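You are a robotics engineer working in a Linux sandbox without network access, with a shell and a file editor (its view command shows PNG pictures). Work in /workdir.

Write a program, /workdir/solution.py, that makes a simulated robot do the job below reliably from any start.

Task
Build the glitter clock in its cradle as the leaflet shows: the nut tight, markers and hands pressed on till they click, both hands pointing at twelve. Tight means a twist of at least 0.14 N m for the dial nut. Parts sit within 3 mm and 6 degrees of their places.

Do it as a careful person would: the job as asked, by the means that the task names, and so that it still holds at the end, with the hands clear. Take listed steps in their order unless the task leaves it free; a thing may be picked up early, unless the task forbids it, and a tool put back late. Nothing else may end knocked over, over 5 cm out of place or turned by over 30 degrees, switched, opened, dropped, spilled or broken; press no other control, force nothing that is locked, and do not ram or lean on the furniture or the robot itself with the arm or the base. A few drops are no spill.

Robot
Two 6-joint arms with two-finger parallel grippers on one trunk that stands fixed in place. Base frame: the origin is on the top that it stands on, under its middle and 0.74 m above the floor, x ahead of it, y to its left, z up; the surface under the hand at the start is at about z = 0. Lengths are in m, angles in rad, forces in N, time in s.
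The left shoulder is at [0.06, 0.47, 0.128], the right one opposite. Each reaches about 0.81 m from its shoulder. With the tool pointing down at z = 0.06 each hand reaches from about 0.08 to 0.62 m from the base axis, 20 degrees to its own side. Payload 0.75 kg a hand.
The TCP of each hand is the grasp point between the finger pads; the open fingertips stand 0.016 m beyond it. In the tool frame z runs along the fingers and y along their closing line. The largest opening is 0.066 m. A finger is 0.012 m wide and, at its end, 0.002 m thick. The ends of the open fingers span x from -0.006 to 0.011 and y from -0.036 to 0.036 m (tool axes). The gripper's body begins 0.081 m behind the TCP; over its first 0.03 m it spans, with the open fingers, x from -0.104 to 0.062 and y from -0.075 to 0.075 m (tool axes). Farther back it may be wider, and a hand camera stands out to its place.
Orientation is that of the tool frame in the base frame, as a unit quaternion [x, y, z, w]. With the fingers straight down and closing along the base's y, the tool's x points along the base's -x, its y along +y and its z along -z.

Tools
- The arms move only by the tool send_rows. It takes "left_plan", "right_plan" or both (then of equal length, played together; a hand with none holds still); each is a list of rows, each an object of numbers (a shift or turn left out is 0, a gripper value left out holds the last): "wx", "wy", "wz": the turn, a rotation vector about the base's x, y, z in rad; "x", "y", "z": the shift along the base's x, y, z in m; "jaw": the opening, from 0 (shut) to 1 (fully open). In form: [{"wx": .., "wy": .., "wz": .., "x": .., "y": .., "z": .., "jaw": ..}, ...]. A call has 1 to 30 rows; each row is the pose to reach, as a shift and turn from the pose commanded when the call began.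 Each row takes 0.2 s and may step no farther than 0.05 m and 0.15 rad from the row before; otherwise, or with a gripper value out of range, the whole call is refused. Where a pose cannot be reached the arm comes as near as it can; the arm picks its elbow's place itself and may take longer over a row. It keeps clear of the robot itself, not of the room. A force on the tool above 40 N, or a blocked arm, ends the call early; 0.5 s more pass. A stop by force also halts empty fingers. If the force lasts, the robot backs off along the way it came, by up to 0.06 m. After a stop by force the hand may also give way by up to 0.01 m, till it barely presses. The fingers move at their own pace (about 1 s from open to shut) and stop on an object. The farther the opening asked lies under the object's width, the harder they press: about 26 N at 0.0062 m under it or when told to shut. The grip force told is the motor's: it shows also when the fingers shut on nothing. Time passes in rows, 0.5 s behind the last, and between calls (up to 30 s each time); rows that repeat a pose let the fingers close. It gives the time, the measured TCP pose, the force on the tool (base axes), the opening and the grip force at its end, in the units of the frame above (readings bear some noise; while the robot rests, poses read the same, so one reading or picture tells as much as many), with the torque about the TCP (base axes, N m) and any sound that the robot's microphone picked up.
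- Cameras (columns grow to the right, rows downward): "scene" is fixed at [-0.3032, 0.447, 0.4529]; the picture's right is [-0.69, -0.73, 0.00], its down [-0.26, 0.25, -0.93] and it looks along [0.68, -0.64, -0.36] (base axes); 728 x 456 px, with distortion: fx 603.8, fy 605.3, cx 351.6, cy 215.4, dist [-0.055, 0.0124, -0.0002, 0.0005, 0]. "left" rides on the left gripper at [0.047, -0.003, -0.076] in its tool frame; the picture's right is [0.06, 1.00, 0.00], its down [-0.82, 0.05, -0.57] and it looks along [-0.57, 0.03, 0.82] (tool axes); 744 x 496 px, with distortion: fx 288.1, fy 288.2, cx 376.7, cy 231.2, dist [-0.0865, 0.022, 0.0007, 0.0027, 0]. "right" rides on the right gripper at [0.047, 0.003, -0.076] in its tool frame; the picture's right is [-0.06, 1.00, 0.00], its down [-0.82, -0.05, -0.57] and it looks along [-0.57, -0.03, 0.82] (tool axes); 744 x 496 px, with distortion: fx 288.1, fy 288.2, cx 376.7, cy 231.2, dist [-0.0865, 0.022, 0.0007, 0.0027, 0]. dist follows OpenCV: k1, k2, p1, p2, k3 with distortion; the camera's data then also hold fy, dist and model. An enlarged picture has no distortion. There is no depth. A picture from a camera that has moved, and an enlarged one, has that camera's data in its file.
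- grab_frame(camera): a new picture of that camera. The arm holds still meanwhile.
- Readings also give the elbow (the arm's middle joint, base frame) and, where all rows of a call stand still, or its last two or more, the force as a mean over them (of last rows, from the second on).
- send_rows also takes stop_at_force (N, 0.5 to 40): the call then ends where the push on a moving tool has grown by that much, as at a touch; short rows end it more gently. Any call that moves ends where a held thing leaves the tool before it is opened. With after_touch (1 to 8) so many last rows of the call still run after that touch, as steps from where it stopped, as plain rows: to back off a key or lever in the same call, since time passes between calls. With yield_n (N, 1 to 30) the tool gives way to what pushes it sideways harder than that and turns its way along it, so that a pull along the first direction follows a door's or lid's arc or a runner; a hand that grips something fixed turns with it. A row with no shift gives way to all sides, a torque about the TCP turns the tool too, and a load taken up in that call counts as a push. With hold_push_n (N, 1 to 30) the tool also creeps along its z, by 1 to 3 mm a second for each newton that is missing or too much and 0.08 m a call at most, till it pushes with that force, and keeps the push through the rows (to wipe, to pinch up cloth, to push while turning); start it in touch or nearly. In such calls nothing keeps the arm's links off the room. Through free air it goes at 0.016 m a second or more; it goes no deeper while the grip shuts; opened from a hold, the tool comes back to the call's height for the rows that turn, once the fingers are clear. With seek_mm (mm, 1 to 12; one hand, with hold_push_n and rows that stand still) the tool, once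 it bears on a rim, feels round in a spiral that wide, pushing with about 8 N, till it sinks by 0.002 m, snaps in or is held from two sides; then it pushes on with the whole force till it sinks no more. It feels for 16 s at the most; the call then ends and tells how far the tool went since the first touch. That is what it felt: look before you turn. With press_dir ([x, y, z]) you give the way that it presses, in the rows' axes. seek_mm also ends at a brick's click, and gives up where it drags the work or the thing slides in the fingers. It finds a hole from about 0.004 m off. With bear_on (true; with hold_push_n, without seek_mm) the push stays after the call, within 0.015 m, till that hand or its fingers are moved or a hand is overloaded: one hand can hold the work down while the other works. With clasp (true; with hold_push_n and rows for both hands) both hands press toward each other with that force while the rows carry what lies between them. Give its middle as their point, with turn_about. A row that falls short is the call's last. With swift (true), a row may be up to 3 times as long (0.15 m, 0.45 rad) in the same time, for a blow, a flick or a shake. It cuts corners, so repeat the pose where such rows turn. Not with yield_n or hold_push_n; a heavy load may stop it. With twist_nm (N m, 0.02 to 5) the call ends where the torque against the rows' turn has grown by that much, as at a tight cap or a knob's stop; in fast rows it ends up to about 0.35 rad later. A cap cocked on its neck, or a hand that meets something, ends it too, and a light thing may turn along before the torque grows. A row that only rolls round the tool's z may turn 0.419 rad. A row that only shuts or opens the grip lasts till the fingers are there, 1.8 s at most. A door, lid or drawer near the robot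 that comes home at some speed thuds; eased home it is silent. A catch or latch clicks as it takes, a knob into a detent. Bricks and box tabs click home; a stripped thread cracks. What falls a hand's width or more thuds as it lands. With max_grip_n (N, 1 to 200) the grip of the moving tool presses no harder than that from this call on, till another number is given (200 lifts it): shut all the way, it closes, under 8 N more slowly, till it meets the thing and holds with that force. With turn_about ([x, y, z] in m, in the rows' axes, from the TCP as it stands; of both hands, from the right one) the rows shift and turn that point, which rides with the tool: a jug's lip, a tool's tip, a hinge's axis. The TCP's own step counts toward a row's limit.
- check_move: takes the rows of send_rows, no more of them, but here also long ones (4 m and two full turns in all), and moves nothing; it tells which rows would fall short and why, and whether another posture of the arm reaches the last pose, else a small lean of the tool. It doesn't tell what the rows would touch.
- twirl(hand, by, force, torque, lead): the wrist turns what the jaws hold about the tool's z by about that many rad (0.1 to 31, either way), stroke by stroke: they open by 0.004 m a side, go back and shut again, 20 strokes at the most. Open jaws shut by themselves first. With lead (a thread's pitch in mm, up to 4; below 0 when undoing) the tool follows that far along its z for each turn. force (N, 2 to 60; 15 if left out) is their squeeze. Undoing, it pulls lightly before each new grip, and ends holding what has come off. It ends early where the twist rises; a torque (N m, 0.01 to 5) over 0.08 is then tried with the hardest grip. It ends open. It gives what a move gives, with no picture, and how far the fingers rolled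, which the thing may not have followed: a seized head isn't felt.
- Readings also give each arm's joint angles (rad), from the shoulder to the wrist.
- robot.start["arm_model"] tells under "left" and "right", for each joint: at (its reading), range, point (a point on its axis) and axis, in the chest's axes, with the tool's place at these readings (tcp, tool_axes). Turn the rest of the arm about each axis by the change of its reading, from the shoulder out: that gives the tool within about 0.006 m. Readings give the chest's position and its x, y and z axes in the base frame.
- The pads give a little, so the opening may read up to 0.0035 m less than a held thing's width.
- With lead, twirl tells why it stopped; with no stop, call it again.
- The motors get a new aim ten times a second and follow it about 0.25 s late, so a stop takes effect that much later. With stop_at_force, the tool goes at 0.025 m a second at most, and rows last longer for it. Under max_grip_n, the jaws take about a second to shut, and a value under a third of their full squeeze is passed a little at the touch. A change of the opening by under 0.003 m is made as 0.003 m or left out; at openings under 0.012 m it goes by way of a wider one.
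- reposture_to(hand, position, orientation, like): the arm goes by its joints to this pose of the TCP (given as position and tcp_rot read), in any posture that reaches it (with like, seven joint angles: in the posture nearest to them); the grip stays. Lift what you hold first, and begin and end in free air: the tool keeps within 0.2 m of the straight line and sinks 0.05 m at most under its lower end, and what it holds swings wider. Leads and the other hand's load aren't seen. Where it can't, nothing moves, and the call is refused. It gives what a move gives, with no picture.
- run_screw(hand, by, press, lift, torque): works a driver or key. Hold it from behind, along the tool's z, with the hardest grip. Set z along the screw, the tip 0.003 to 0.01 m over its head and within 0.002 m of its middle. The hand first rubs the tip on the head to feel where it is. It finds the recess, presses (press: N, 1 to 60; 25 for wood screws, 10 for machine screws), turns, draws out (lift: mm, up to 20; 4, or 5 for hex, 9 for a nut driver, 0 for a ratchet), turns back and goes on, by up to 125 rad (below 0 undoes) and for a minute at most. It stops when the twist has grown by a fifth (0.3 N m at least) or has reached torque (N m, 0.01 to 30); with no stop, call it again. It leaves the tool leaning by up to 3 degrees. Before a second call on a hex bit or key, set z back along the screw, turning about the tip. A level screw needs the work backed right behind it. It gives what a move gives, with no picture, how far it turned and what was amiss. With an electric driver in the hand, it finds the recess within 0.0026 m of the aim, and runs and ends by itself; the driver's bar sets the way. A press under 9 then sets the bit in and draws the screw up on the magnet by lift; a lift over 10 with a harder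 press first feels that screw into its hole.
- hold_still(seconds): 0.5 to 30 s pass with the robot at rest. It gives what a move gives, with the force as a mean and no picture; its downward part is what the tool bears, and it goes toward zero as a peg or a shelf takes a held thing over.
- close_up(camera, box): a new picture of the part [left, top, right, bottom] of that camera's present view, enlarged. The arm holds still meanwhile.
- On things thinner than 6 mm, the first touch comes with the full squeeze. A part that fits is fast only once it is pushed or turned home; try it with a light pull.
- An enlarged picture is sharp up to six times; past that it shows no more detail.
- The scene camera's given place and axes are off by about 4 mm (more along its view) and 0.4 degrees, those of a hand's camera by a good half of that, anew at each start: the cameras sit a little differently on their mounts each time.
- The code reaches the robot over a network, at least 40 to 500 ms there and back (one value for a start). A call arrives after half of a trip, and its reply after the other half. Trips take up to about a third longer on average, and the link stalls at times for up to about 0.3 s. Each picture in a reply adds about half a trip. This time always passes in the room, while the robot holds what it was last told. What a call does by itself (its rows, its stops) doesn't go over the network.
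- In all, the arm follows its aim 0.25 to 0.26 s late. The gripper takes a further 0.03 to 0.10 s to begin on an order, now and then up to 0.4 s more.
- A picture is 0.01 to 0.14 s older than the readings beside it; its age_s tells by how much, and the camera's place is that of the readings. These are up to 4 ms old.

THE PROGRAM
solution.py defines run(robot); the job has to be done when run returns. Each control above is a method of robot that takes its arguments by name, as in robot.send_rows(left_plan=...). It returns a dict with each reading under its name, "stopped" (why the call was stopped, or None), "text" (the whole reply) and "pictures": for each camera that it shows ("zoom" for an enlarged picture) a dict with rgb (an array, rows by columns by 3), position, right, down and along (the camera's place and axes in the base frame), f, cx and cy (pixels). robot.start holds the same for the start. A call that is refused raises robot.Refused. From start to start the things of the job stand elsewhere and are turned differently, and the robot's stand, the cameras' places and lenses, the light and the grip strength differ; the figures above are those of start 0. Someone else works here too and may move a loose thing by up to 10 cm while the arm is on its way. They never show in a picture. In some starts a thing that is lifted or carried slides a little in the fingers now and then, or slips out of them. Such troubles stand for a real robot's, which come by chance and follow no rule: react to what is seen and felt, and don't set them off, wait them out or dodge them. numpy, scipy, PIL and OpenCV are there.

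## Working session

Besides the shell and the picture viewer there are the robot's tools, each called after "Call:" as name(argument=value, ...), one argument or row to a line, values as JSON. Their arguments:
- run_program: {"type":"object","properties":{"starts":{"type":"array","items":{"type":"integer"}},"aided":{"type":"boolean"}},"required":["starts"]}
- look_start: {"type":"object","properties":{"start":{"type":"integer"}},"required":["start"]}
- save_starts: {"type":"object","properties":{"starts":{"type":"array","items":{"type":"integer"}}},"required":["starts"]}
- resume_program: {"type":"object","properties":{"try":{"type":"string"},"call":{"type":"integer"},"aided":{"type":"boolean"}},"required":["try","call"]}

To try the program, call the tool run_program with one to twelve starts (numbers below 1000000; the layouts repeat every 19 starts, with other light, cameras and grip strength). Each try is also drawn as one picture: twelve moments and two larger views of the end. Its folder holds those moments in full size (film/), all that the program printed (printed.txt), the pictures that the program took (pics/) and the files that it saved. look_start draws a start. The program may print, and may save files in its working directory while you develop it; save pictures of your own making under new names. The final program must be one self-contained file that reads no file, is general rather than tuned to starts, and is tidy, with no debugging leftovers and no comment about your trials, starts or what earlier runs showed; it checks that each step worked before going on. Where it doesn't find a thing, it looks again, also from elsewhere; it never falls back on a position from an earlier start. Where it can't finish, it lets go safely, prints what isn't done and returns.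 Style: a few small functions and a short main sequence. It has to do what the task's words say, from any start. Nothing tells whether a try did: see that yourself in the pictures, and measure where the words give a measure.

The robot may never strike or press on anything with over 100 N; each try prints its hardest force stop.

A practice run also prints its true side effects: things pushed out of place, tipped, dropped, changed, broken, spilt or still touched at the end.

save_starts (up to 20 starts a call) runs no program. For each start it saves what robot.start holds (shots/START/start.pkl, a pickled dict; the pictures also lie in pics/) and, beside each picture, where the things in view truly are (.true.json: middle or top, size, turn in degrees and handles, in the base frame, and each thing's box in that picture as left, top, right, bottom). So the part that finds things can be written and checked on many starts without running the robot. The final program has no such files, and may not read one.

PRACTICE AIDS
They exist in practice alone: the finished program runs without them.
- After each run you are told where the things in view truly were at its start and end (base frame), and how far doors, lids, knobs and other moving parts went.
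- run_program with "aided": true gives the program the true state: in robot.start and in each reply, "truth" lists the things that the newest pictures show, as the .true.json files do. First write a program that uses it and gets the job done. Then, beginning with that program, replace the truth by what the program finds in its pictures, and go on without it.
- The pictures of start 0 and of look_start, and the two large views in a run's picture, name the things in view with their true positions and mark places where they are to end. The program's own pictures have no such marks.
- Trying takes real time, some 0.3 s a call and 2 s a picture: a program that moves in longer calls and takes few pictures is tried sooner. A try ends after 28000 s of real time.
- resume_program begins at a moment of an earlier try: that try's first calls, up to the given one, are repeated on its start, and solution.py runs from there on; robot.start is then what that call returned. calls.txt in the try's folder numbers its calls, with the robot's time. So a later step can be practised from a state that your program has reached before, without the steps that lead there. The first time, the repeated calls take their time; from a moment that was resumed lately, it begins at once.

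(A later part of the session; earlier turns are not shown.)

```bash
cd /workdir; cat dev/src/g_skills.py
```

```text
from f_parts import *  # DEV


# ---------------------------------------------------------------- taking and putting down

# How each part is held, in mm: where the fingertips go, its width there, and the opening to come with.
GRIPS = {MOVEMENT: ((0, 0, 10), 56, 66), SHAFT: ((0, 0, 24), 8, 66), DIAL: ((76.15, 0, 5), 8.5, 17.5),
         NUT: ((0, 2.8, 2), 21.8, 33), LARGE: ((0, 0, 7.5), 15.8, 27), SMALL: ((0, 0, 7.5), 12.6, 24),
         **dict.fromkeys(HANDS, ((0, 0, 2), 15.8, 27)), HUB: ((0, 0, 4.8), 15.8, 27)}


def hover(shape):
    """How far over its grip the fingers are well clear of a part."""
    return max(np.vstack(shape.bulk)[:, 2].max() - GRIPS[shape.kind][0][2] * MM, 0.008) + 0.02


def grasps(shape, pitches, handle=None):
    """Tool poses for gripping a part or a handle on it, in the frame of its kind, and what each one costs."""
    handle, pitches = handle or shape.kind, np.array(pitches) * DEG
    if shape in LYING:
        leans, sunk = np.array([-40, -27, -14, 0, 10, 20, 27, 34, 40, 46]) * DEG, turns(2) @ pose((0, 0, -2 * MM))
        by_its_sides = spin(0, -leans)[:, None] @ sunk @ downward(np.pi / 2)
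        by_its_ends = spin(1, pitches[::2])[:, None] @ sunk @ downward(0)
        tools = inv(shape.laying) @ pose((0, 0, shape.radius)) @ np.vstack([by_its_sides, by_its_ends])
        costs = np.r_[np.minimum(((leans - 35 * DEG) / (20 * DEG)) ** 2, 3), 7 + pitches[::2] ** 2]
        return tools.reshape(-1, 4, 4), np.repeat(costs, 2)
    yaws = np.arange(0, 360, 90 if handle is DIAL else 180 if handle is MOVEMENT or shape in TOPPLED and handle in HANDS else 15) * DEG
    yaws = yaws[np.abs(np.sin(yaws)) < 0.6] if handle in HANDS else yaws
    pitched = downward(-np.pi / 2, pitches) @ pose(np.outer(pitches, (-7 * MM, 0, 0)))
    tools = spin(2, yaws)[:, None, None] @ pose(np.array(GRIPS[handle][0]) * MM) @ turns(1 + (handle is DIAL))[:, None] @ pitched
    costs = (pitches / (15 * DEG)) ** 2 + (handle in HANDS) * 4 * np.sin(yaws)[:, None, None] ** 2 + 12 * (handle is HUB)
    if shape in OVERTURNED and handle in HANDS:
        costs = np.minimum(((tools[..., 1, 2] + 0.65) / 0.1) ** 2, 3)
    return inv(shape.laying) @ tools.reshape(-1, 4, 4), np.broadcast_to(costs, tools.shape[:3]).ravel()


Plan = collections.namedtuple("Plan", "cost grasp goal")


def plan(arm, thing, goals, goal_costs=0.0, pitches=(0,), handle=None, base=None):
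    """The best grasp of a thing together with the best of its goal poses for that grasp, or None.

    If the goals are on a base, the hand's camera should not face away from that.
    """
    def awkwardness(tools):
        return sum(arm.awkwardness(raised(tools, height), GRIPS[thing.shape.kind][2] * MM, [thing])
                   for height in (0, 6 * MM, hover(thing.shape)))

    tools, costs = grasps(thing.shape, pitches, handle)
    costs, best = costs + awkwardness(thing.pose @ thing.shape.laying @ tools), Plan(np.inf, None, None)
    for index in costs.argsort()[:14]:
        if costs[index] < best.cost and len(goals):
            totals = costs[index] + goal_costs + awkwardness(goals @ tools[index])
            if base:
                behind = moved(inv(goals @ tools[index]), base.place[None])[:, 0, 0]
                totals += (np.maximum(behind, 0) / 0.04) ** 2 + 0.2 * CHANCE.random(len(goals))
            if totals.min() < best.cost:
                best = Plan(totals.min(), tools[index], goals[totals.argmin()])
    log("  plan", thing.shape.name, arm.side, np.round(best.cost, 1), np.round(costs.min(), 1))  # DEV
    return best if np.isfinite(best.cost) else None


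def look_at_load(arm):
    """Measure how the load sits in the fingers; a clock hand may have rolled in them, the movement slid down."""
    load, guesses = arm.load, [arm.load.pose]
    if load.shape in HANDS:
        guesses.extend(load.pose @ spin(2, np.array([-21, -14, -7, 7, 14, 21]) * DEG))
    if load.shape is MOVEMENT:
        guesses.extend(raised(load.pose, height * MM) for height in range(-16, 17, 4))
    picture = arm.picture(load.middle, load.shape.size.max() / 2 + 0.008, of_load=True)
    slack = (3, 1, 3, 6, 6, 6) if load.shape is DIAL else (2, 0.4, 1.2, 1.5, 4, 3)
    fits = [Fit([picture], load.shape, guess, slack, (4, 2.5, 1.5, 1, 0.7), pivot=inv(arm.hold)) for guess in guesses]
    fit = max(fits, key=lambda fit: fit.match + (0.1 if load.shape in HANDS else 0.2) * (fit is fits[0]))
    log("   hold", np.round(to_vector(inv(arm.tool) @ fit.pose @ inv(arm.hold)) * 1e3, 1), round(fit.match, 2), arm.width)  # DEV
    load.pose, arm.hold = fit.pose, inv(arm.tool) @ fit.pose


def grab(arm, thing, grasp):
    """Go over a thing, look once more where it is, and grip it."""
    shape = thing.shape
    _, width, opening = GRIPS[SHAFT if shape is MOVEMENT and grasp[2, 3] > shape.height else shape.kind]
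    grasp, thing.sure = shape.laying @ grasp, False
    arm.travel(raised(thing.pose @ grasp, hover(shape)), opening * MM)
    picture = arm.picture(thing.middle, shape.size.max() / 2 + 0.012)
    fit = Fit([picture], shape, thing.pose, (3, 3, 0.7, 1, 1, 5), (4, 2.5, 1.5, 1))
    log("   hover", np.round(difference(fit.pose, thing.pose) * 1e3, 1), round(fit.match, 2))  # DEV
    if fit.match < (0.15 if thing.askew else 0.3):
        raise Trouble(f"the {shape.name} is no longer where it was")
    thing.pose = fit.pose
    tool = thing.pose @ grasp
    for _ in range(4):
        arm.glide(raised(tool, 0.013))
        arm.settle(raised(tool, 0.013), MM)
        arm.glide(tool, step=0.005)
        log("   down", np.round(difference(arm.tool, tool) * 1e3, 1))  # DEV
        if (arm.tool - tool)[2, 3] < 5 * MM:
            arm.settle(tool, 1.4 * MM, 2)
        if norm((arm.tool - tool)[:3, 3]) < 3.8 * MM:
            break
    arm.grip(0)
    log("   gripped", arm.width, np.round(difference(arm.tool, tool) * 1e3, 1))  # DEV
    if abs(arm.width / MM - (HUB.height / MM if shape in EDGEWISE else width)) > 4:
        arm.grip(opening * MM)
        raise Trouble(f"the fingers did not get hold of the {shape.name}")
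    centring = pose((0, (inv(grasp) - inv(arm.tool) @ thing.pose)[1, 3], 0))
    arm.hold, arm.held_width = centring @ inv(arm.tool) @ thing.pose @ shape.laying, arm.width
    arm.load, thing.shape, thing.askew = thing, shape.kind, False


def take(arm, thing, grasp):
    grab(arm, thing, grasp)
    arm.glide(raised(arm.tool, 0.045 if thing.shape is DIAL else 0.03), step=0.006)
    look_at_load(arm)


def let_go(arm):
    thing, arm.load = arm.load, None
    arm.grip(GRIPS[thing.shape][2] * MM)
    arm.glide(raised(arm.tool, hover(thing.shape)), step=0.006)


def carry(arm, goal, height):
    arm.travel(raised(goal, height) @ inv(arm.hold), step=0.025)


def set_down(arm, grasp, goal):
    """Put the load down, with the hand turned as planned even if the load has shifted in it."""
    thing, tool = arm.load, goal @ grasp
    arm.travel(raised(tool, 0.025), step=0.025)
    look_at_load(arm)
    tool[:3, 3] += (goal - tool @ arm.hold)[:3, 3]
    arm.settle(raised(tool, 0.006), 2 * MM, 3)
    if arm.lower(tool) > 7 * MM:
        raise Trouble(f"something is in the way of the {thing.shape.name}")
    let_go(arm)
    middle = thing.middle * (1, 1, 0)
    thing.pose = goal if thing.shape is DIAL else pose(middle) @ spin(2, heading(goal)) @ pose(-thing.shape.middle * (1, 1, 0))


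def releases(shape):
    """How to let go of a part gripped in this attitude so that it ends upright: tilts (degrees), height (mm), cost."""
    if shape in OVERTURNED:
        return [(62, 0, 54, 0), (55, 0, 62, 0.5), (68, 0, 45, 1)]
    if shape in EDGEWISE:
        return [(0, 50, 12, 0), (0, -50, 12, 0)]
    return [(0, 0, 0, 0)] + [(-8, 0, 0, 0.6), (-15, 0, 0, 2.2)] * (shape in LYING)


def free_places(arm, builder, thing, shape):
    """Poses on the bare table, handy for the builder, in which the arm might put a thing down, and their costs."""
    clearance = 0.035 + max(shape.size[:2]) / 2
    spots = GROUND[::4, ::4].reshape(-1, 3)
    spots = spots[(spots[:, 0] > 0.07) & (norm(spots - builder.shoulder, axis=1) < 0.58)]
    spots = spots[arm.scene.gap(spots[:, None] + (0, 0, clearance), [thing]) > clearance - MM / 10]
    reach, own_reach = (norm((spots - each.shoulder)[:, :2], axis=1) for each in (builder, arm))
    upright = pose(spots + (0, 0, 0.01)) @ downward(builder.bearing(spots.T))
    costs = (np.min([builder.awkwardness(upright @ turn, 0.035, [thing]) for turn in turns(4)], 0, initial=np.inf)
             + ((reach - 0.42) / 0.12) ** 2 + 30 * np.maximum(own_reach - 0.55, 0) + 4 * norm(spots - thing.place, axis=1)
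             + CHANCE.random(len(spots)))
    best = [index for index in costs.argsort()[:24:2] if np.isfinite(costs[index])]
    about_x, about_y, heights, extra = np.tile(releases(shape.kind if shape in TOPPLED else thing.shape), (18, 1)).T
    attitudes = turns(18).repeat(len(extra) // 18, 0) @ spin(0, about_x * DEG) @ spin(1, about_y * DEG) @ shape.laying
    points = moved(attitudes, np.vstack(shape.kind.solids))
    attitudes[:, :3, 3] -= np.c_[(points.max(1) + points.min(1))[:, :2] / 2, points[..., 2].min(1) - heights * MM]
    goals, costs = (pose(spots[best])[:, None] @ attitudes).reshape(-1, 4, 4), (costs[best, None] + extra).ravel()
    if shape in TOPPLED and best:
        tools, grasp_costs = grasps(shape, [-40, 0, 40] if shape in OVERTURNED else [0])
        handiest = tools[grasp_costs.argsort()[:2]]
        costs += 6 + np.min([builder.awkwardness(goals @ tool, 0.027, [thing], ample=0.015) for tool in handiest], 0, initial=8)
    return goals, costs


# ---------------------------------------------------------------- joining parts

def sight(arm, base, point, radius):
    """Settle from one picture, past the load, just where a part of the clock is."""
    fit = Fit([arm.picture(point, radius)], base.shape, base.pose, (4, 4, 1, 0.3, 0.3, 3), (6, 2.5, 1), 300)
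    log("   sight", np.round(difference(fit.pose, base.pose) * 1e3, 1), round(fit.match, 2), round(fit.support))  # DEV
    if fit.match < 0.17:
        base.sure = False
        raise Trouble(f"the {base.shape.name} is no longer where it was")
    arm.scene.move(base, fit.pose)


def aim(arm, base, seat, heights):
    """Hold the load right over its seat on the base, by looking at both from ever lower heights."""
    for height in heights:
        arm.settle(raised(base.pose @ seat, height) @ inv(arm.hold), MM, 3)
        look_at_load(arm)
        sight(arm, base, (base.pose @ seat)[:3, 3], 0.1 if base.shape is CRADLE else 0.05)


def tip_in(arm, goal):
    """Put the movement into its pocket corner first, sliding it against the walls as it comes level; tells if it is in."""
    aside, heights, tilts = np.array([(2, 14, 5), (2, 11, 5), (2, 8.5, 5), (2, 6.2, 5), (2, 6.2, 5), (0, 6.2, 5), (-1.5, 6.2, 5),
                                      (-1.5, 5, 4), (-1.7, 3.5, 2.7), (-2, 2, 1.3), (-2, 0.5, 0), (-2, -1, 0)]).T
    tools = goal @ from_vector(np.c_[aside * MM, aside * MM, heights * MM, tilts * DEG, -tilts * DEG, 0 * tilts]) @ inv(arm.hold)
    arm.settle(tools[0])
    arm.feel(tools[1:])
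    log("   tipped", np.round(difference(arm.tool @ arm.hold, goal) * 1e3, 1), arm.force)  # DEV
    return (arm.tool @ arm.hold - goal)[2, 3] < 3 * MM


THREAD = 37.5  # How far the nut turns freely before it meets the dial, in rad.


def twist(arm):
    """The torque with which the wrist turns clockwise, from its reading and from how far it trails its aim."""
    return (arm.reply[arm.side + "_torque"][2] + 11.5 * (arm.aimed - arm.joints)[5] - 0.02) / 2


def best_stroke(arm, dial, opening):
    """The grasp of the nut from which the wrist can turn farthest, and how far that is."""
    tools = turns(72) @ pose((0, TIP[0], FACE + 6 * MM)) @ downward(-np.pi / 2)
    angles = arm.joints_for(dial.pose @ tools)[:, 5]
    clock = [thing for thing in arm.scene.things if thing.fitted]
    free = np.isfinite(arm.awkwardness(dial.pose @ tools, opening, clock, least=0.01)) & (abs(angles) < 2.3)
    spans = [np.min(angles[~free & (angles > angle)], initial=2.3) - angle - 0.1 for angle in angles] * free
    if spans.max() < 0.8:
        raise Trouble("there is no room to turn the nut")
    return tools[spans.argmax()], spans.max()


def wrench(arm):
    """Turn on in small steps till the nut is tight or the fingers slip on it; tells the greatest twist."""
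    twists = []
    for _ in range(7):
        arm.roll(0.15, 0.1)
        twists.append(twist(arm))
        log("    twist", round(twist(arm), 2), arm.width)  # DEV
        peak, firm = max(twists), sum(each > 0.17 for each in twists)
        if peak > 0.25 or firm >= 3 or firm and twists[-1] < peak - 0.06:
            break
    return peak


def tighten(arm, dial, nut):
    """Run the nut down its thread in long strokes and finish with short ones, pushing so that the cradle stays put."""
    opening, snug, peaks = GRIPS[NUT][2] * MM, False, []
    tool, span = best_stroke(arm, dial, opening)
    arm.anchor()
    arm.travel(raised(dial.pose @ tool, 0.03), opening)
    for _ in range(int(THREAD / span) + 15):
        left = 0 if snug else THREAD - nut.turned
        sight(arm, dial, dial.middle, 0.05)
        arm.settle(raised(dial.pose @ tool, -min(nut.turned / 12, 2.5) * MM), MM if left > 0.5 else 0.6 * MM)
        start = arm.joints[5]
        arm.grip(0)
        if abs(arm.width / MM - GRIPS[NUT][1] + 1) > 2.5:
            arm.grip(opening)
            raise Trouble("the nut is not on its thread")
        push = 6 if left > 0.5 else 10
        arm.push(push / 2, push)
        if left > 0.5:
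            snug = stopped = arm.roll(min(span, left), 0.15 if left < 10 else 0.38, twist_nm=0.12)
        else:
            stopped, peak = False, wrench(arm)
            snug = peak > 0.14
            peaks += [peak] * int(snug)
        if not stopped:
            arm.push(-push)
        nut.turned += arm.joints[5] - start
        log("   stroke", round(nut.turned, 1), np.round(peaks, 2).tolist(), np.round((inv(dial.pose) @ arm.tool @ pose(-TIP * (1, 0, 0)))[:3, 3] * 1e3, 1))  # DEV
        arm.grip(opening)
        if stopped:
            arm.anchor()
        arm.roll(start - arm.joints[5])
        if sum(peak > 0.22 for peak in peaks) >= 2 or len(peaks) >= 4:
            break
    arm.glide(raised(arm.tool, 0.03))
    if max(peaks, default=0) < 0.19:
        raise Trouble("the nut does not get tight")


# Heights over the dial's underside, in mm: of the rim that a part has to get past, and of where it comes to rest.
SEATS = {NUT: (29.8, 14.5), LARGE: (10, 5), SMALL: (10, 5), HOUR_HAND: (29.8, 21), MINUTE_HAND: (35.8, 30)}


def insert(arm, dial, seat, tries):
    """Line the load up with its seat, a little aside after failed tries, and lower it.

    Tells how far it has got past the rim; sliding off sideways does not count as that.
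    """
    depth = np.subtract(*SEATS[arm.load.shape]) * MM
    arm.glide(raised(dial.pose @ seat, depth + 8 * MM) @ inv(arm.hold), step=0.005)
    aim(arm, dial, seat, [depth + 8 * MM])
    aside = (tries > 1) * 0.7 * MM * np.array([np.cos(2.4 * tries), np.sin(2.4 * tries), 0])
    tool = pose(aside) @ dial.pose @ seat @ inv(arm.hold)
    arm.settle(raised(tool, depth + 2 * MM), 0.45 * MM, 8)
    arm.lower(raised(tool, max(depth - 8 * MM, 0) if arm.load.shape in HANDS else 0))
    miss = difference(arm.tool, tool)
    return depth - miss[2] - max(norm(miss[:2]) - 1.5 * MM, 0)


def press_from_above(arm, dial, seat, part, force):
    """Press on a part that stands loose in its seat, with the fingertips together or, for a hand, astride the pin."""
    sight(arm, dial, part.middle, 0.05)
    part.pose = dial.pose @ seat
    tool = pose(part.place + (0, 0, part.shape.height), arm.tool[:3, :3])
    arm.glide(raised(tool, 0.012), opening=7 * MM if part.shape in HANDS else 0, rest=8)
    arm.settle(raised(tool, 4 * MM), 0.6 * MM, 6)
    arm.lower(tool)
    arm.press(force)
    arm.glide(raised(tool, 0.02), step=0.005)


def grip_afresh(arm, dial, seat, hand):
    """Take a hand that is still loose on its pin anew, turn it to twelve and press; it may swing as it is let go."""
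    for count in range(3):
        picture, goal = arm.picture(hand.middle, hand.shape.radius), dial.pose @ seat
        fit = best_fit([picture], hand.shape, goal @ turns(45), (2, 2, 3, 3, 3, 5), (4, 2, 1))
        hand.pose = fit.pose if fit.match > 0.25 else goal
        log("  loose hand", np.round(difference(fit.pose, goal) * 1e3, 1), round(fit.match, 2))  # DEV
        move = plan(arm, hand, goal[None])
        if arm.snapped or not move or count and abs(heading(inv(goal) @ hand.pose)) < 2 * DEG:
            return
        grab(arm, hand, move.grasp)
        look_at_load(arm)
        arm.roll(heading(inv(goal) @ hand.pose), 0.03)
        arm.press(30)
        let_go(arm)


def release(arm, dial, seat):
    """Let go of a part in its seat, and press on it from above unless it has clicked; failing that, it is loose."""
    part = arm.load
    let_go(arm)
    for force in (29, 34, 38):
        if not arm.snapped and part.shape in HANDS:
            grip_afresh(arm, dial, seat, part)
        part.pose, part.sure, part.askew = dial.pose @ seat, True, True
        if not arm.snapped:
            press_from_above(arm, dial, seat, part, force)
    if not arm.snapped:
        raise Trouble(f"the {part.shape.name} has not clicked")
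    part.fitted, part.askew = True, False


def click_in(arm, dial, seat):
    """Press the load into its seat on the dial till it clicks, and let it go."""
    shape, depth, arm.snapped = arm.load.shape, np.subtract(*SEATS[arm.load.shape]) * MM, False
    carry(arm, dial.pose @ seat, depth + 25 * MM)
    aim(arm, dial, seat, [depth + 20 * MM])
    for tries in range(10):
        depth = insert(arm, dial, seat, tries)
        if depth > 0.7 * MM or tries:
            arm.press(min(27 + 2 * tries, 33))
        log("   pressed", tries, round(depth * 1e3, 1), arm.snapped)  # DEV
        if arm.snapped or depth > (1.6 + (shape in HANDS) - 0.1 * tries) * MM:
            return release(arm, dial, seat)
    raise Trouble(f"the {shape.name} does not go in")
```

```bash
cd /workdir; cat dev/src/h_job.py
```

```text
from g_skills import *  # DEV


# ---------------------------------------------------------------- fetching parts with both arms

PITCHES = range(-50, 51, 10)


def work_with(arm):
    """Get the other arm out of the way; the helping arm is calibrated on the tray when it is first needed."""
    park(arm.partner)
    if not arm.calibrated:
        arm.errors, tray = 0 * arm.errors, copy.copy(arm.scene.the(TRAY))
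        look_round(arm)
        calibrate(arm, tray)
        offset = (arm.scene.the(TRAY).place - tray.place)[:2]
        log("  offset", offset * 1e3)  # DEV
        arm.errors[:2] += offset * (norm(offset) < 0.05)


def best_move(arm, builder, thing):
    """The best plan for putting a part where the builder can take it well; if need be, it stays on its side."""
    plans, kind = [], thing.shape.kind
    for shape in [kind] + [thing.shape] * (thing.shape in TOPPLED):
        goals, costs = free_places(arm, builder, thing, shape)
        for handle in [SHAFT] if kind is MOVEMENT else [None] + [HUB] * (shape in HANDS + OVERTURNED and shape is thing.shape):
            plans.append(plan(arm, thing, goals, costs + 3 * (arm is not builder), PITCHES, handle))
    return min(filter(None, plans), key=lambda move: move.cost, default=None)


def bring_nearer(builder, thing):
    """Move a part with the arm that can do so more easily."""
    arm, move, other = builder, best_move(builder, builder, thing), best_move(builder.partner, builder, thing)
    if other and not (move and move.cost < other.cost):
        arm = builder.partner
        work_with(arm)
        (measure if thing.shape in BIG else examine)(arm, thing)
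        move, thing.sure = thing.sure and thing.shape.kind in GRIPS and best_move(arm, builder, thing), False
    if move:
        take(arm, thing, move.grasp)
        return set_down(arm, move.grasp, move.goal)
    thing.setbacks += 1
    if thing.setbacks > 2:
        raise Trouble(f"the {thing.shape.name} cannot be gripped")


def fetch(arm, kind, base, seats):
    """Take a part of this kind in a grasp that suits one of its seats on the base; tells which."""
    for _ in range(8):
        work_with(arm)
        thing = locate(arm, kind) if kind in BIG else find(arm, kind)
        if thing is None:
            raise Trouble(f"no {kind.name} is to be seen")
        ready = thing.shape not in TOPPLED and (kind is DIAL or not thing.askew)
        move = ready and plan(arm, thing, base.pose @ seats, 0, (-10, 0, 10), base=base)
        if move:
            take(arm, thing, move.grasp)
            return inv(base.pose) @ move.goal
        bring_nearer(arm, thing)
    raise Trouble(f"the {kind.name} cannot be brought within reach")


# ---------------------------------------------------------------- the steps of the leaflet

POCKET_FLOOR, DIAL_SEAT = 29.3 * MM, 12.7 * MM


def survey(arm):
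    """Find the things on the table, and calibrate the arm on the dial."""
    def discover(shape, level):
        fit = spot_best(scene, pictures, shape, level)
        if fit is None:
            raise Trouble(f"the {shape.name} is not to be seen")
        log("  discovered", shape.name, to_vector(fit.pose) * 1e3, round(fit.match, 2))  # DEV
        scene.things.append(Thing(shape, levelled(fit.pose, level)))
        return scene.things[-1]

    scene, arm.errors, arm.calibrated, DIAL.pattern = arm.scene, 0 * arm.errors, False, None
    scene.things.clear()
    park(arm.partner)
    pictures = look_round(arm)
    dial = discover(DIAL, STAND.height)
    scene.chart(pictures, dial)
    learn_dial(arm, dial, calibrate(arm, dial))
    pictures = [arm.develop(picture.data) for picture in pictures]
    scene.chart(pictures, dial)
    for shape in (CRADLE, MOVEMENT, TRAY):
        discover(shape, 0)
    for picture in pictures:
        notice(scene, picture)


def inspect(arm, thing):
    """The pose that a part which was just put down truly has."""
    pictures = []
    for yaw in CHANCE.uniform(-10, 10) + np.array([-55, 55]):
        look_at(arm, thing.middle, thing.shape.radius + 0.12, yaw * DEG, 30)
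        pictures.append(arm.picture(thing.middle + (0, 0, thing.shape.height), thing.shape.radius + 0.01))
    guesses = thing.pose @ turns(45 if thing.shape in HANDS else 1)
    fit = best_fit(pictures, thing.shape, guesses, (3, 3, 3, 5, 5, 5), (6, 4, 2, 1, 0.5))
    log("  inspected", thing.shape.name, np.round(difference(fit.pose, thing.pose) * 1e3, 1), round(fit.match, 2))  # DEV
    thing.pose, thing.sure = fit.pose, fit.match > 0.25
    return fit.pose


def is_at(thing, frame, shift, turn):
    miss = difference(thing.pose, frame)
    log("  is_at", thing.shape.name, np.round(miss * 1e3, 1))  # DEV
    return thing.sure and norm(miss[:2]) < shift and abs(miss[2]) < 2.5 * MM and norm(miss[3:]) < turn


def fit_movement(arm):
    cradle, movement = locate(arm, CRADLE), arm.scene.the(MOVEMENT)
    seat = fetch(arm, MOVEMENT, cradle, pose([(0, 0, POCKET_FLOOR)]))
    carry(arm, cradle.pose @ seat, 0.04)
    for _ in range(3):
        aim(arm, cradle, seat, (0.03, 0.012))
        if tip_in(arm, cradle.pose @ seat):
            break
    let_go(arm)
    inspect(arm, movement)
    if not is_at(movement, cradle.pose @ seat, 8 * MM, 4 * DEG):
        movement.pose, movement.sure, movement.askew = levelled(movement.pose, 0), False, True
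        raise Trouble("the movement does not lie in its pocket")
    cradle.pose, movement.pose = levelled(movement.pose, 0), levelled(movement.pose, POCKET_FLOOR)
    cradle.fitted = movement.fitted = True


def glimpse(arm, movement):
    """Hold the dial beside the movement, to see past it where that is."""
    aside = pose(-1.45 * inv(arm.hold)[:3, 3] * (1, 1, 0))
    tools = raised(movement.pose, DIAL_SEAT + 0.05) @ turns(12) @ aside @ inv(arm.hold)
    costs = arm.awkwardness(tools, arm.width) + wrapped(np.arange(12) * np.pi / 6) ** 2
    if np.isfinite(costs.min()):
        arm.travel(tools[costs.argmin()], step=0.025)
        look_at_load(arm)
        sight(arm, movement, movement.middle, 0.05)


def fit_dial(arm):
    scene = arm.scene
    movement, dial = scene.the(MOVEMENT), locate(arm, DIAL)
    if not movement.sure:
        scene.the(CRADLE).sure = False
        movement.sure = locate(arm, CRADLE).sure
    if dial.place[2] > 0.03 and not dial.askew:
        scene.stand.pose = levelled(dial.pose, 0)
    seat = fetch(arm, DIAL, movement, pose([(0, 0, DIAL_SEAT)]))
    glimpse(arm, movement)
    goal = movement.pose @ seat
    carry(arm, goal, 0.05)
    for _ in range(3):
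        for height in (0.04, 0.033, 0.025):
            look_at_load(arm)
            arm.settle(raised(goal, height) @ inv(arm.hold), 0.6 * MM, 6)
        if arm.lower(goal @ inv(arm.hold)) < 4 * MM:
            break
    let_go(arm)
    inspect(arm, dial)
    if not is_at(dial, goal, 4 * MM, 4 * DEG):
        dial.sure, dial.askew = False, True
        raise Trouble("the dial does not lie on the movement")
    dial.pose, dial.fitted = levelled(dial.pose, POCKET_FLOOR + DIAL_SEAT), True
    for thing in (movement, scene.the(CRADLE)):
        thing.pose[:2, 3] = dial.place[:2]


def start_nut(arm):
    dial, (rim, rest) = locate(arm, DIAL), SEATS[NUT]
    seat = fetch(arm, NUT, dial, pose((0, 0, rest * MM)) @ turns(24))
    nut = arm.load
    carry(arm, dial.pose @ seat, (rim - rest + 25) * MM)
    aim(arm, dial, seat, [(rim - rest + 20) * MM])
    if not any(insert(arm, dial, seat, tries) > (rim - rest - 3) * MM for tries in range(6)):
        raise Trouble("the nut does not go down the shaft")
    let_go(arm)
    nut.pose, nut.fitted = raised(dial.pose, FACE), True


def tighten_nut(arm):
    tighten(arm, locate(arm, DIAL), arm.scene.built_in(NUT))


def fit_marker(arm, hour):
    dial, kind = locate(arm, DIAL), SMALL if hour % 3 else LARGE
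    click_in(arm, dial, fetch(arm, kind, dial, pose(MM * np.r_[socket_place(hour), SEATS[kind][1]]) @ turns(24)))


def fit_hand(arm, kind):
    dial, seat = locate(arm, DIAL), pose((0, 0, SEATS[kind][1] * MM))
    if not arm.scene.built_in(kind):
        click_in(arm, dial, fetch(arm, kind, dial, seat[None]))
    hand = arm.scene.built_in(kind)
    error, hand.pose = heading(inv(dial.pose) @ inspect(arm, hand)), dial.pose @ seat
    log("  pointing", round(error / DEG, 1))  # DEV
    if not hand.sure or abs(error) > 6 * DEG:
        raise Trouble(f"the {kind.name} is not seen to point at twelve")


STEPS = [("finding the parts", survey), ("the movement", fit_movement), ("the dial", fit_dial),
         ("putting on the nut", start_nut), ("tightening the nut", tighten_nut),
         *[(f"the marker at {hour}", fit_marker, hour) for hour in (12, 3, 6, 9, 1, 2, 4, 5, 7, 8, 10, 11)],
         ("the hour hand", fit_hand, HOUR_HAND), ("the minute hand", fit_hand, MINUTE_HAND)]


# ---------------------------------------------------------------- the main sequence

def lift(arm):
    if arm.tool[2, 3] < 0.12:
        lifted = pose(np.outer((0.04, 0.03, 0.02, 0.01, 0), (0, 0, 1))) @ arm.tool
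        arm.glide(lifted[arm.gap(arm.joints_for(lifted), arm.width).argmax()], step=0.006)


def put_aside(arm, builder):
    """Put the load on a free place in whatever attitude its grasp allows; the dial goes back on its stand."""
    thing = arm.load
    look_at_load(arm)
    places = [free_places(arm, builder, thing, shape) for shape in (thing.shape, *TOPPLED) if shape.kind is thing.shape]
    goals, costs = map(np.concatenate, zip(*places))
    if thing.shape is DIAL:
        goals, costs = raised(arm.scene.stand.pose, STAND.height) @ turns(12), 0
    costs = costs + sum(arm.awkwardness(raised(goals, height) @ inv(arm.hold), GRIPS[thing.shape][2] * MM)
                        for height in (3 * MM, 0.025))
    if not np.isfinite(costs).any():
        raise Trouble(f"there is no place to put the {thing.shape.name} down")
    set_down(arm, inv(arm.hold), goals[costs.argmin()])


def recover(builder, thorough):
    """Lift the hands, look at the table afresh, and put down what is held."""
    lift(builder)
    lift(builder.partner)
    if builder.scene.the(TRAY) is None:
        return
    builder.scene.the(DIAL).sure = False
    arm = builder.partner if builder.partner.load else builder
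    work_with(arm)
    search(arm)
    if arm.load:
        put_aside(arm, builder)
    elif thorough:
        work_with(builder.partner)
        search(builder.partner)
    work_with(builder)


def withdraw(builder):
    for arm in (builder.partner, builder):
        if arm.load:
            lift(arm)
            put_aside(arm, builder)
        park(arm)


def attempt(builder, name, step, *details):
    """Carry out a step, starting it afresh after trouble; tells whether it is done."""
    for count in range(6):
        try:
            if count:
                recover(builder, count % 3 == 2)
            log("STEP", name, count, "t", builder.robot.t, "call", builder.robot.n)  # DEV
            step(builder, *details)
            return True
        except (Trouble, ValueError, cv2.error, builder.robot.Refused) as trouble:
            print(f"Trouble with {name}: {trouble}")
            isinstance(trouble, Trouble) or log(__import__("traceback").format_exc())  # DEV
            log("TROUBLE", name, trouble)  # DEV
    return False


def run(robot):
    scene = Scene()
    builder, helper = Arm(robot, "right", scene), Arm(robot, "left", scene)
    builder.partner, helper.partner = helper, builder
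    for index, step in enumerate(STEPS):
        if not attempt(builder, *step):
            print("Not done:", ", ".join(name for name, *_ in STEPS[index:]))
            break
    attempt(builder, "clearing the hands", withdraw)
```

View /workdir/runs/065_start38/film.png

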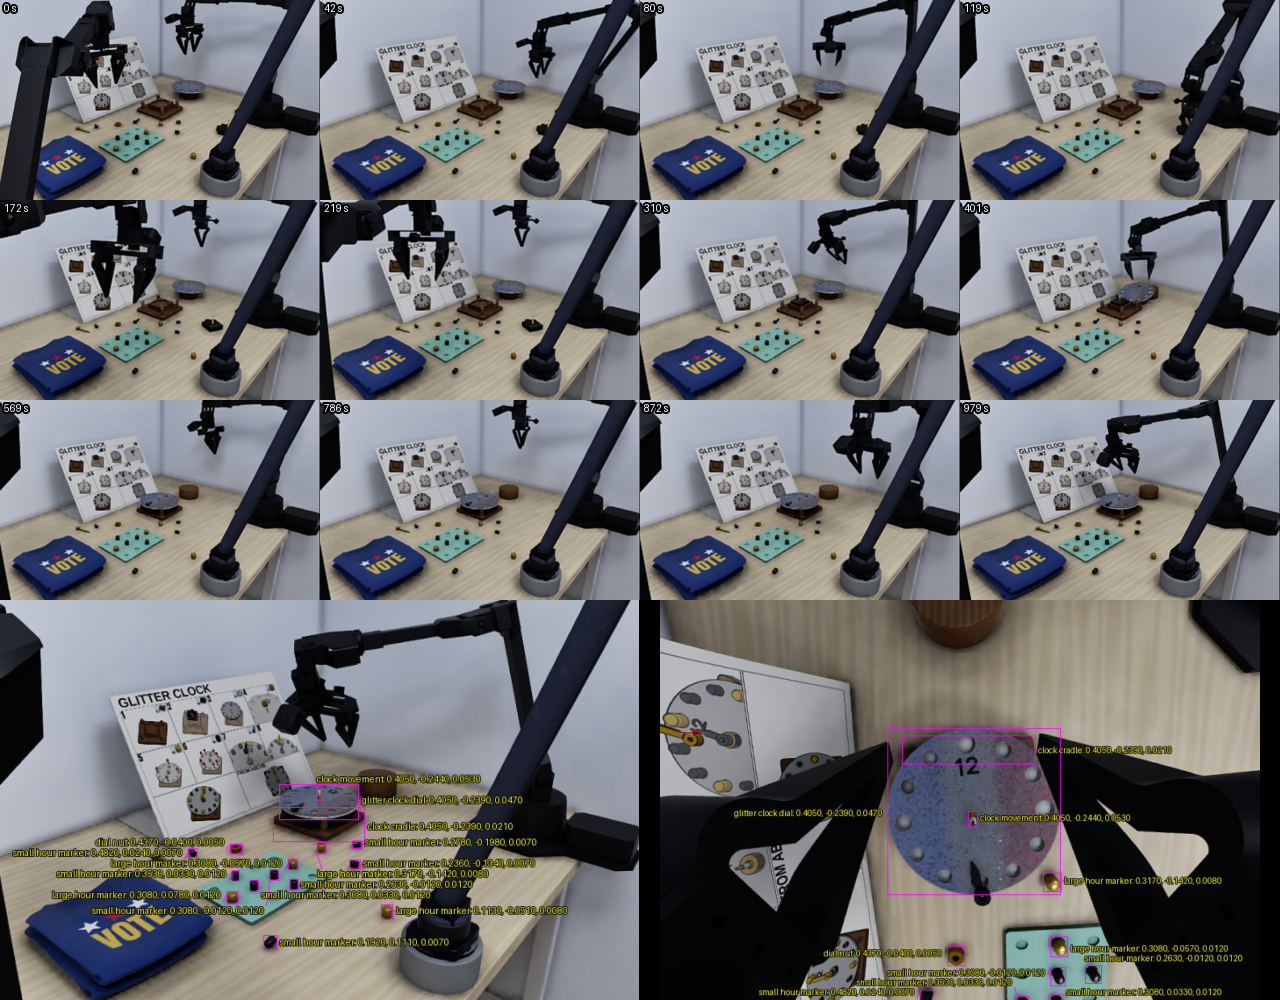

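```bash
cd /workdir; cat dev/o.py; grep "^  pic " runs/065_start38/log.txt | tail -8; cat dev/x3.py
```

```text
"""offline: pictures of a run"""
import sys; sys.path.insert(0,'/workdir/dev')
from h import *
import json,importlib,cv2
builtins.log=print
_top=sorted(f for f in os.listdir('/workdir/dev/src') if f.endswith('.py'))[-1][:-3]
globals().update({k:v for k,v in vars(importlib.import_module(_top)).items() if not k.startswith('__')})
class Run:
    def __init__(s,name):
        s.dir=sorted(glob.glob(f'/workdir/runs/{name}*'))[0]; s.meta={}; f=open(s.dir+'/meta.pkl','rb')
        while True:
            try: m=pickle.load(f); s.meta[m['k']]=m
            except EOFError: break
        s.files=[(p[:-5]+'.png',json.load(open(p))) for p in sorted(glob.glob(s.dir+'/pics/*.json')) if '.true' not in p]
        for m in s.meta.values():
            if m['pattern'] is not None: DIAL.pattern=m['pattern']
    def file(s,k):
        m=s.meta[k]; c=[f for f,j in s.files if abs(j['f']-m['data']['f'])<.06 and np.abs(np.subtract(j['position'],m['data']['position'])).max()<1e-4 and abs(j['cx']-m['data']['cx'])<.06]
        n=sum(1 for i in s.meta if i<k and s.meta[i]['data']['f']==m['data']['f'] and s.meta[i]['data']['cx']==m['data']['cx'] and np.abs(np.subtract(s.meta[i]['data']['position'],m['data']['position'])).max()<1e-4)
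        return c[min(n,len(c)-1)]
    def arm(s,k):
        m=s.meta[k]; a=Arm.__new__(Arm); a.side=m['side']; a.shoulder=np.array([.06,.47 if a.side=='left' else -.47,.128]); a.errors,a.tint,a.mount,a.width=m['errors'],m['tint'],m['mount'],m['opening']; a.scene=Scene(); a.load=a.hold=None
        a.joints=solve_joints(camera_pose(m['data'])@inv(a.mount),a.shoulder); return a
    def pic(s,k,cal=None):
        m=s.meta[k]; a=s.arm(cal or k); p=a.develop({**m['data'],'rgb':cv2.imread(s.file(k))[:,:,::-1],'opening':m['opening']}); p.tool=a.true_tool(p.joints); p.truth=m['truth']; p.things=m['things']; return p
def show(p,size=None,gain=170):
    im=np.clip(p.data['rgb']*(gain/p.white[1]),0,255).astype(np.uint8)[:,:,::-1].copy()
    return im if size is None else cv2.resize(im,size,interpolation=cv2.INTER_AREA)
def dots(im,p,pts,col=(0,255,0),r=20):
    for a in p.project(np.reshape(pts,(-1,3))): cv2.circle(im,tuple(int(v) for v in np.clip(a,-1e4,1e4)*16),r,col,-1,cv2.LINE_AA,4)
    return im
def draw(p,shape,T,reach=1,count=120,size=None,im=None):
    im=show(p) if im is None else im
    pts,n,mk=contour(p,shape,T,count); uv=p.project(moved(T,pts)); sh,cl,shown=find_edges(p,shape.material,uv,n,mk,reach*MM*p.pixels_per_metre(T[:3,3]))
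    for a,b,c,d in zip(uv,n,sh,cl):
        cv2.circle(im,tuple(int(v) for v in a*16),24,(0,255,0) if d>.3 else (0,0,255),-1,cv2.LINE_AA,4)
        if d>.3: cv2.line(im,tuple(int(v) for v in a*16),tuple(int(v) for v in (a+b*c)*16),(255,255,0),1,cv2.LINE_AA,4)
    return im if size is None else cv2.resize(im,size,interpolation=cv2.INTER_AREA)
def mont(ims,cols,size=None,name='/tmp/m1.png'):
    if size: ims=[cv2.resize(i,size,interpolation=cv2.INTER_AREA) for i in ims]
    ims=list(ims)+[ims[0]*0]*(-len(ims)%cols); cv2.imwrite(name,np.vstack([np.hstack(ims[i:i+cols]) for i in range(0,len(ims),cols)]))
if __name__=='__main__':
    r=Run(sys.argv[1]); cols=int(sys.argv[2]); w=int(sys.argv[3]); ims=[]
    for k in map(int,sys.argv[4:]):
        im=show(r.pic(k)); sc=min(w/im.shape[1],w*.75/im.shape[0]); im=cv2.resize(im,None,fx=sc,fy=sc,interpolation=cv2.INTER_AREA); c=np.zeros((int(w*.75)+1,w+1,3),np.uint8); c[:im.shape[0],:im.shape[1]]=im; cv2.putText(c,str(k),(4,18),0,.6,(0,0,255),2); ims.append(c)
    mont(ims,cols)
def load(name):
    n,c,start,DIAL.pattern,st=pickle.load(open(f'/workdir/dev/cp/{name}.pkl','rb')); return st
  pic 207 call 430 t 940.3
  pic 208 call 433 t 951.7
  pic 209 call 435 t 954.4
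  pic 210 call 437 t 957.5
  pic 211 call 440 t 965.1
  pic 212 call 441 t 965.1
  pic 213 call 444 t 974.8
  pic 214 call 445 t 974.8
"""dev: induced mishaps"""
from x2 import *
import c_arm
START=int(os.getcwd().split('start')[-1]) if 'start' in os.getcwd() else 0
DROPS=[]  # [kind, travel number, fraction]
_travel=Arm.travel
def travel(self,tool,opening=None,step=0.035,margin=0.015):
    for d in DROPS:
        if self.load and self.load.shape is d[0]:
            d[1]-=1
            if d[1]==0:
                corners=self.route(tool,self.width,margin); P=np.vstack([self.in_steps(a,b,0.015) for a,b in zip(corners,corners[1:]) if norm(a-b)>0])
                n=max(int(len(P)*d[2]),1); load=self.load; self.load=None
                self.play(P[:n],0); self.play(P[n-1:n+2],0,self.width+0.012); self.play(self.joints[None],3,0); self.load=load
                log('INDUCED DROP',d[0].name,self.tool[:3,3]*1e3); self.note(self.reply)
    return _travel(self,tool,opening,step,margin)
Arm.travel=travel
def spoil(R,kind,mode):
    work_with(R); t=find(R,kind)
    if norm(t.place-R.shoulder)>.5: bring_nearer(R,t); work_with(R); t=find(R,kind)
    if mode=='over':
        t.shape=OVERTURNED[HANDS.index(kind)]; bring_nearer(R,t)
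    else:
        goals,costs=free_places(R,R,t,kind); goals=(pose((0,0,.016))@goals[:,None]@spin(0,np.array([80,88])*DEG)[:,None][0]@spin(2,np.array([-25,25])*DEG)); 
        m=plan(R,t,goals.reshape(-1,4,4),np.repeat(costs,2),(-50,-40,40,50))
        if m: take(R,t,m.grasp); set_down(R,m.grasp,m.goal)
    log('SPOILED',kind.name,mode)
```

```bash
cd /workdir/dev; python3 o.py 065_start38 2 640 211 212 213 214
```

```text
(no output)
```

View /tmp/m1.png

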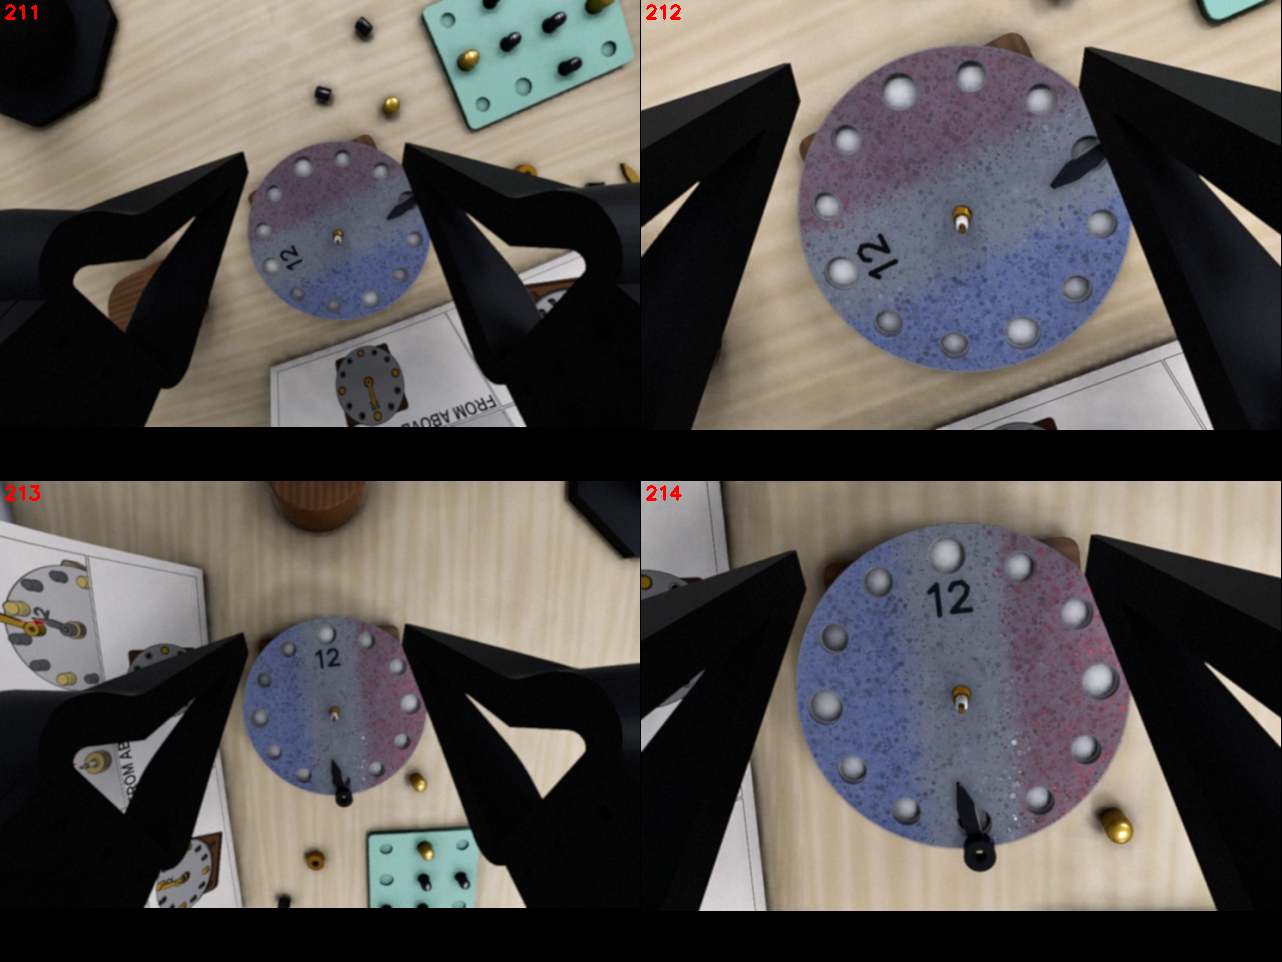

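```bash
cd /workdir; for r in 29 39 36; do echo == $r; grep -v "^  pic " runs/065_start$r/log.txt | sed -n '/STEP the dial 0/,$p' | grep -E "STEP|SPOILED|examined|plan |gripped|hold|pointing|TROUBLE|pressed|INDUCED" | cut -c1-130 | awk 'NR<=400' | grep -v "   hold" | head -70; done
```

```text
== 29
STEP the dial 0 t 152.9 call 80
  plan dial right 0.1 0.0
   gripped 0.0078 [ -0.1  -0.5   0.8   6.9  -6.4  -2.4]
STEP spoil 0 t 230.1 call 121
  examined hour hand [408.5 -99.3   4.9] -5 0.74
  plan hour hand right 10.4 5.8
  plan hour hand right 15.0 13.2
  plan hour hand left 16.8 8.4
  plan hour hand left 23.0 16.8
   gripped 0.0148 [ -0.3   1.1   1.3   6.7  -0.2   2.9]
  examined hour hand [261.1 -99.5   4.6] -63 0.66
  plan overturned hour hand right 5.9 2.5
  plan overturned hour hand right 15.2 2.5
  plan overturned hour hand right 23.1 12.5
  plan overturned hour hand left inf inf
  plan overturned hour hand left inf inf
  plan overturned hour hand left 28.3 13.3
   gripped 0.0148 [ -0.8  -0.3   1.1   4.9   1.9  -3.6]
SPOILED hour hand over
STEP the hour hand 0 t 320.3 call 163
  examined hour hand [406.7 -66.8   5.3] 39 0.91
  plan hour hand right 3.1 2.9
   gripped 0.0143 [ -0.7  -0.9  -0.2  -0.4   1.5   0.5]
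   pressed 0 7.9 True
  pointing -0.4
STEP spoil 0 t 402.7 call 209
  examined minute hand [448.4  62.7   5.1] -104 0.85
  plan minute hand right 12.7 7.6
  plan minute hand right 17.6 14.7
  plan minute hand left 11.0 3.2
  plan minute hand left 18.2 12.4
  examined minute hand [448.6  59.4   4.8] -104 0.8
  plan minute hand left 10.8 3.5
  plan minute hand left 17.8 12.5
   gripped 0.0143 [  0.6  -0.9   5.4  -3.3  -4.0   0.0]
  examined minute hand [338.1   9.2   5.6] -67 0.76
  plan overturned minute hand right inf 4.5
  plan overturned minute hand right 17.5 4.5
  plan overturned minute hand right 23.5 12.2
  plan overturned minute hand left 9.0 1.8
  plan overturned minute hand left 18.9 1.8
  plan overturned minute hand left 27.2 12.2
  examined minute hand [338.4   7.7   4.8] -68 0.78
  plan minute hand left 9.2 2.1
  plan minute hand left 17.8 12.5
   gripped 0.0148 [ -0.6   1.2   0.5   3.6   2.1  -1.3]
SPOILED minute hand over
STEP the minute hand 0 t 585.1 call 298
  examined minute hand [318.8  18.7   5.2] -141 0.66
  plan minute hand right 2.5 1.8
   gripped 0.0146 [  0.7   1.0   0.1   4.3  -1.7  -3.9]
   pressed 0 5.5 True
  pointing -0.5
== 39
STEP the dial 0 t 146.6 call 78
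  plan dial right 0.0 0.0
   gripped 0.0078 [ -0.1   0.1   1.5   0.7   1.9   5.7]
INDUCED DROP dial [376.8 -297.3 101.9]
TROUBLE the dial the dial has slipped out of the fingers
STEP the dial 1 t 208.7 call 114
  plan dial right 1.3 0.0
   gripped 0.0077 [  0.8  -0.2   1.7  -1.5  -4.4  -4.3]
STEP spoil 0 t 365.6 call 155
  examined hour hand [423.9  20.9   5.1] -119 0.84
  plan hour hand right 9.4 4.8
  plan hour hand right 15.2 13.1
  plan hour hand left 8.4 1.8
  plan hour hand left 17.1 12.4
  examined hour hand [424.9  19.0   4.7] -119 0.87
  plan hour hand left 10.6 3.2
  plan hour hand left 18.5 13.3
   gripped 0.0147 [  1.3  -0.2   2.2  -3.2  -4.8  -2.4]
  examined hour hand [202.5 -44.1   5.1] -115 0.82
  plan hour hand right 10.3 9.3
   gripped 0.0144 [  0.3   0.9  -1.6   0.7   6.1  -7.1]
SPOILED hour hand edge
STEP the hour hand 0 t 522.5 call 233
  examined hour hand [144.6 -44.0   4.6] -13 0.65
  plan hour hand right 3.7 3.7
   gripped 0.0147 [  0.6  -0.2  -0.7   1.4   0.0   4.4]
   pressed 0 7.4 True
  pointing -0.2
STEP spoil 0 t 594.9 call 273
  examined minute hand [443.8  87.7   5.5] -83 0.84
  plan minute hand right 11.5 6.6
  plan minute hand right 19.2 16.6
  plan minute hand left 8.5 1.7
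  plan minute hand left 17.3 12.3
  examined minute hand [445.6  85.6   4.5] -84 0.83
  plan minute hand left 9.1 2.4
  plan minute hand left 17.5 12.6
   gripped 0.0147 [ -0.3   0.3   2.4   2.2  -4.8  -1.1]
  examined minute hand [180.7 -63.5   5.3] -160 0.6
  plan minute hand right 10.6 9.4
   gripped 0.0144 [ -0.3   0.5  -0.6   6.7  -1.2  -2.2]
SPOILED minute hand edge
STEP the minute hand 0 t 712.4 call 330
  examined minute hand [173.9 -77.4   5.4] 126 0.77
  plan minute hand right 3.1 1.7
   gripped 0.0144 [  0.1   0.8   0.3   1.7  -3.4  -1.5]
   pressed 0 4.7 True
  pointing -0.2
== 36
STEP the dial 0 t 161.5 call 86
  plan dial right 0.4 0.0
   gripped 0.0076 [ -0.4  -0.3   1.5  -0.9  -2.6  -0.2]
INDUCED DROP dial [442.4 -391.3  98.7]
TROUBLE the dial the dial has slipped out of the fingers
STEP the dial 1 t 232.9 call 123
  plan dial right 0.2 0.0
   gripped 0.0076 [  0.0  -0.4   0.9   0.1  -6.3  -0.3]
STEP the hour hand 0 t 372.8 call 164
  examined hour hand [435.1  -8.9   4.5] 92 0.78
  plan hour hand right 3.6 3.4
   gripped 0.0148 [  1.4   0.3   1.3   1.9  -1.3  -3.3]
   pressed 0 7.5 True
  pointing -0.1
STEP the minute hand 0 t 443.8 call 203
  examined minute hand [600.2  43.7   4.6] 133 0.7
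  plan minute hand right inf inf
  plan minute hand right inf inf
  plan minute hand right inf inf
  plan minute hand left inf inf
  plan minute hand left 23.7 17.1
  examined minute hand [598.3  54.3   4.1] 135 0.93
  plan minute hand left 24.1 15.3
  plan minute hand left 24.4 17.5
   gripped 0.0148 [ -3.1   2.1  -1.4  -3.5   4.6   2.3]
  examined minute hand [138.3 -36.8   4.3] -70 0.8
  plan minute hand right 5.3 3.8
   gripped 0.0148 [  0.1  -0.6   0.8   1.3  -0.3  -2.6]
   pressed 0 4.2 True
  pointing 0.2
```

```bash
cd /workdir; sed -n '/plan overturned hour hand left 28.3/,/plan hour hand right 3.1/p' runs/065_start29/log.txt | cut -c1-260
```

```text
  plan overturned hour hand left 28.3 13.3
  pic 59 call 150 t 292.2
   hover [ -0.4   0.3   0.0  -3.1  -1.0   8.5] 0.81
   down [ -0.7  -1.2   0.3  -0.0   3.3  -3.8]
   gripped 0.0148 [ -0.8  -0.3   1.1   4.9   1.9  -3.6]
  pic 60 call 155 t 301.7
   hold [ -0.1   0.3   0.1   2.6  -6.9  -5.5] 0.85 0.0148
  pic 61 call 158 t 310.1
   hold [ -0.9  -0.0  -0.6   3.9  -3.6   9.3] 0.91 0.0148
   lower [ -0.6  -0.7  -2.5  -2.4  -2.5  -3.1] [  2.4   7.3  -1.8]
SPOILED hour hand over
STEP the hour hand 0 t 320.3 call 163
  pic 62 call 165 t 325.4
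  pic 63 call 166 t 325.4
  pic 64 call 168 t 330.1
  pic 65 call 169 t 330.1
  pic 66 call 171 t 334.9
  pic 67 call 172 t 334.9
  pic 68 call 174 t 339.0
  pic 69 call 175 t 339.0
   recognise [('small marker', 0.08), ('hour hand', 0.91), ('lying small marker', 0.25), ('lying small marker', 0.26)]
  examined hour hand [406.7 -66.8   5.3] 39 0.91
  plan hour hand right 3.1 2.9
```

```bash
cd /workdir/dev; python3 o.py 065_start29 3 420 59 60 61 63 67 69
```

```text
(no output)
```

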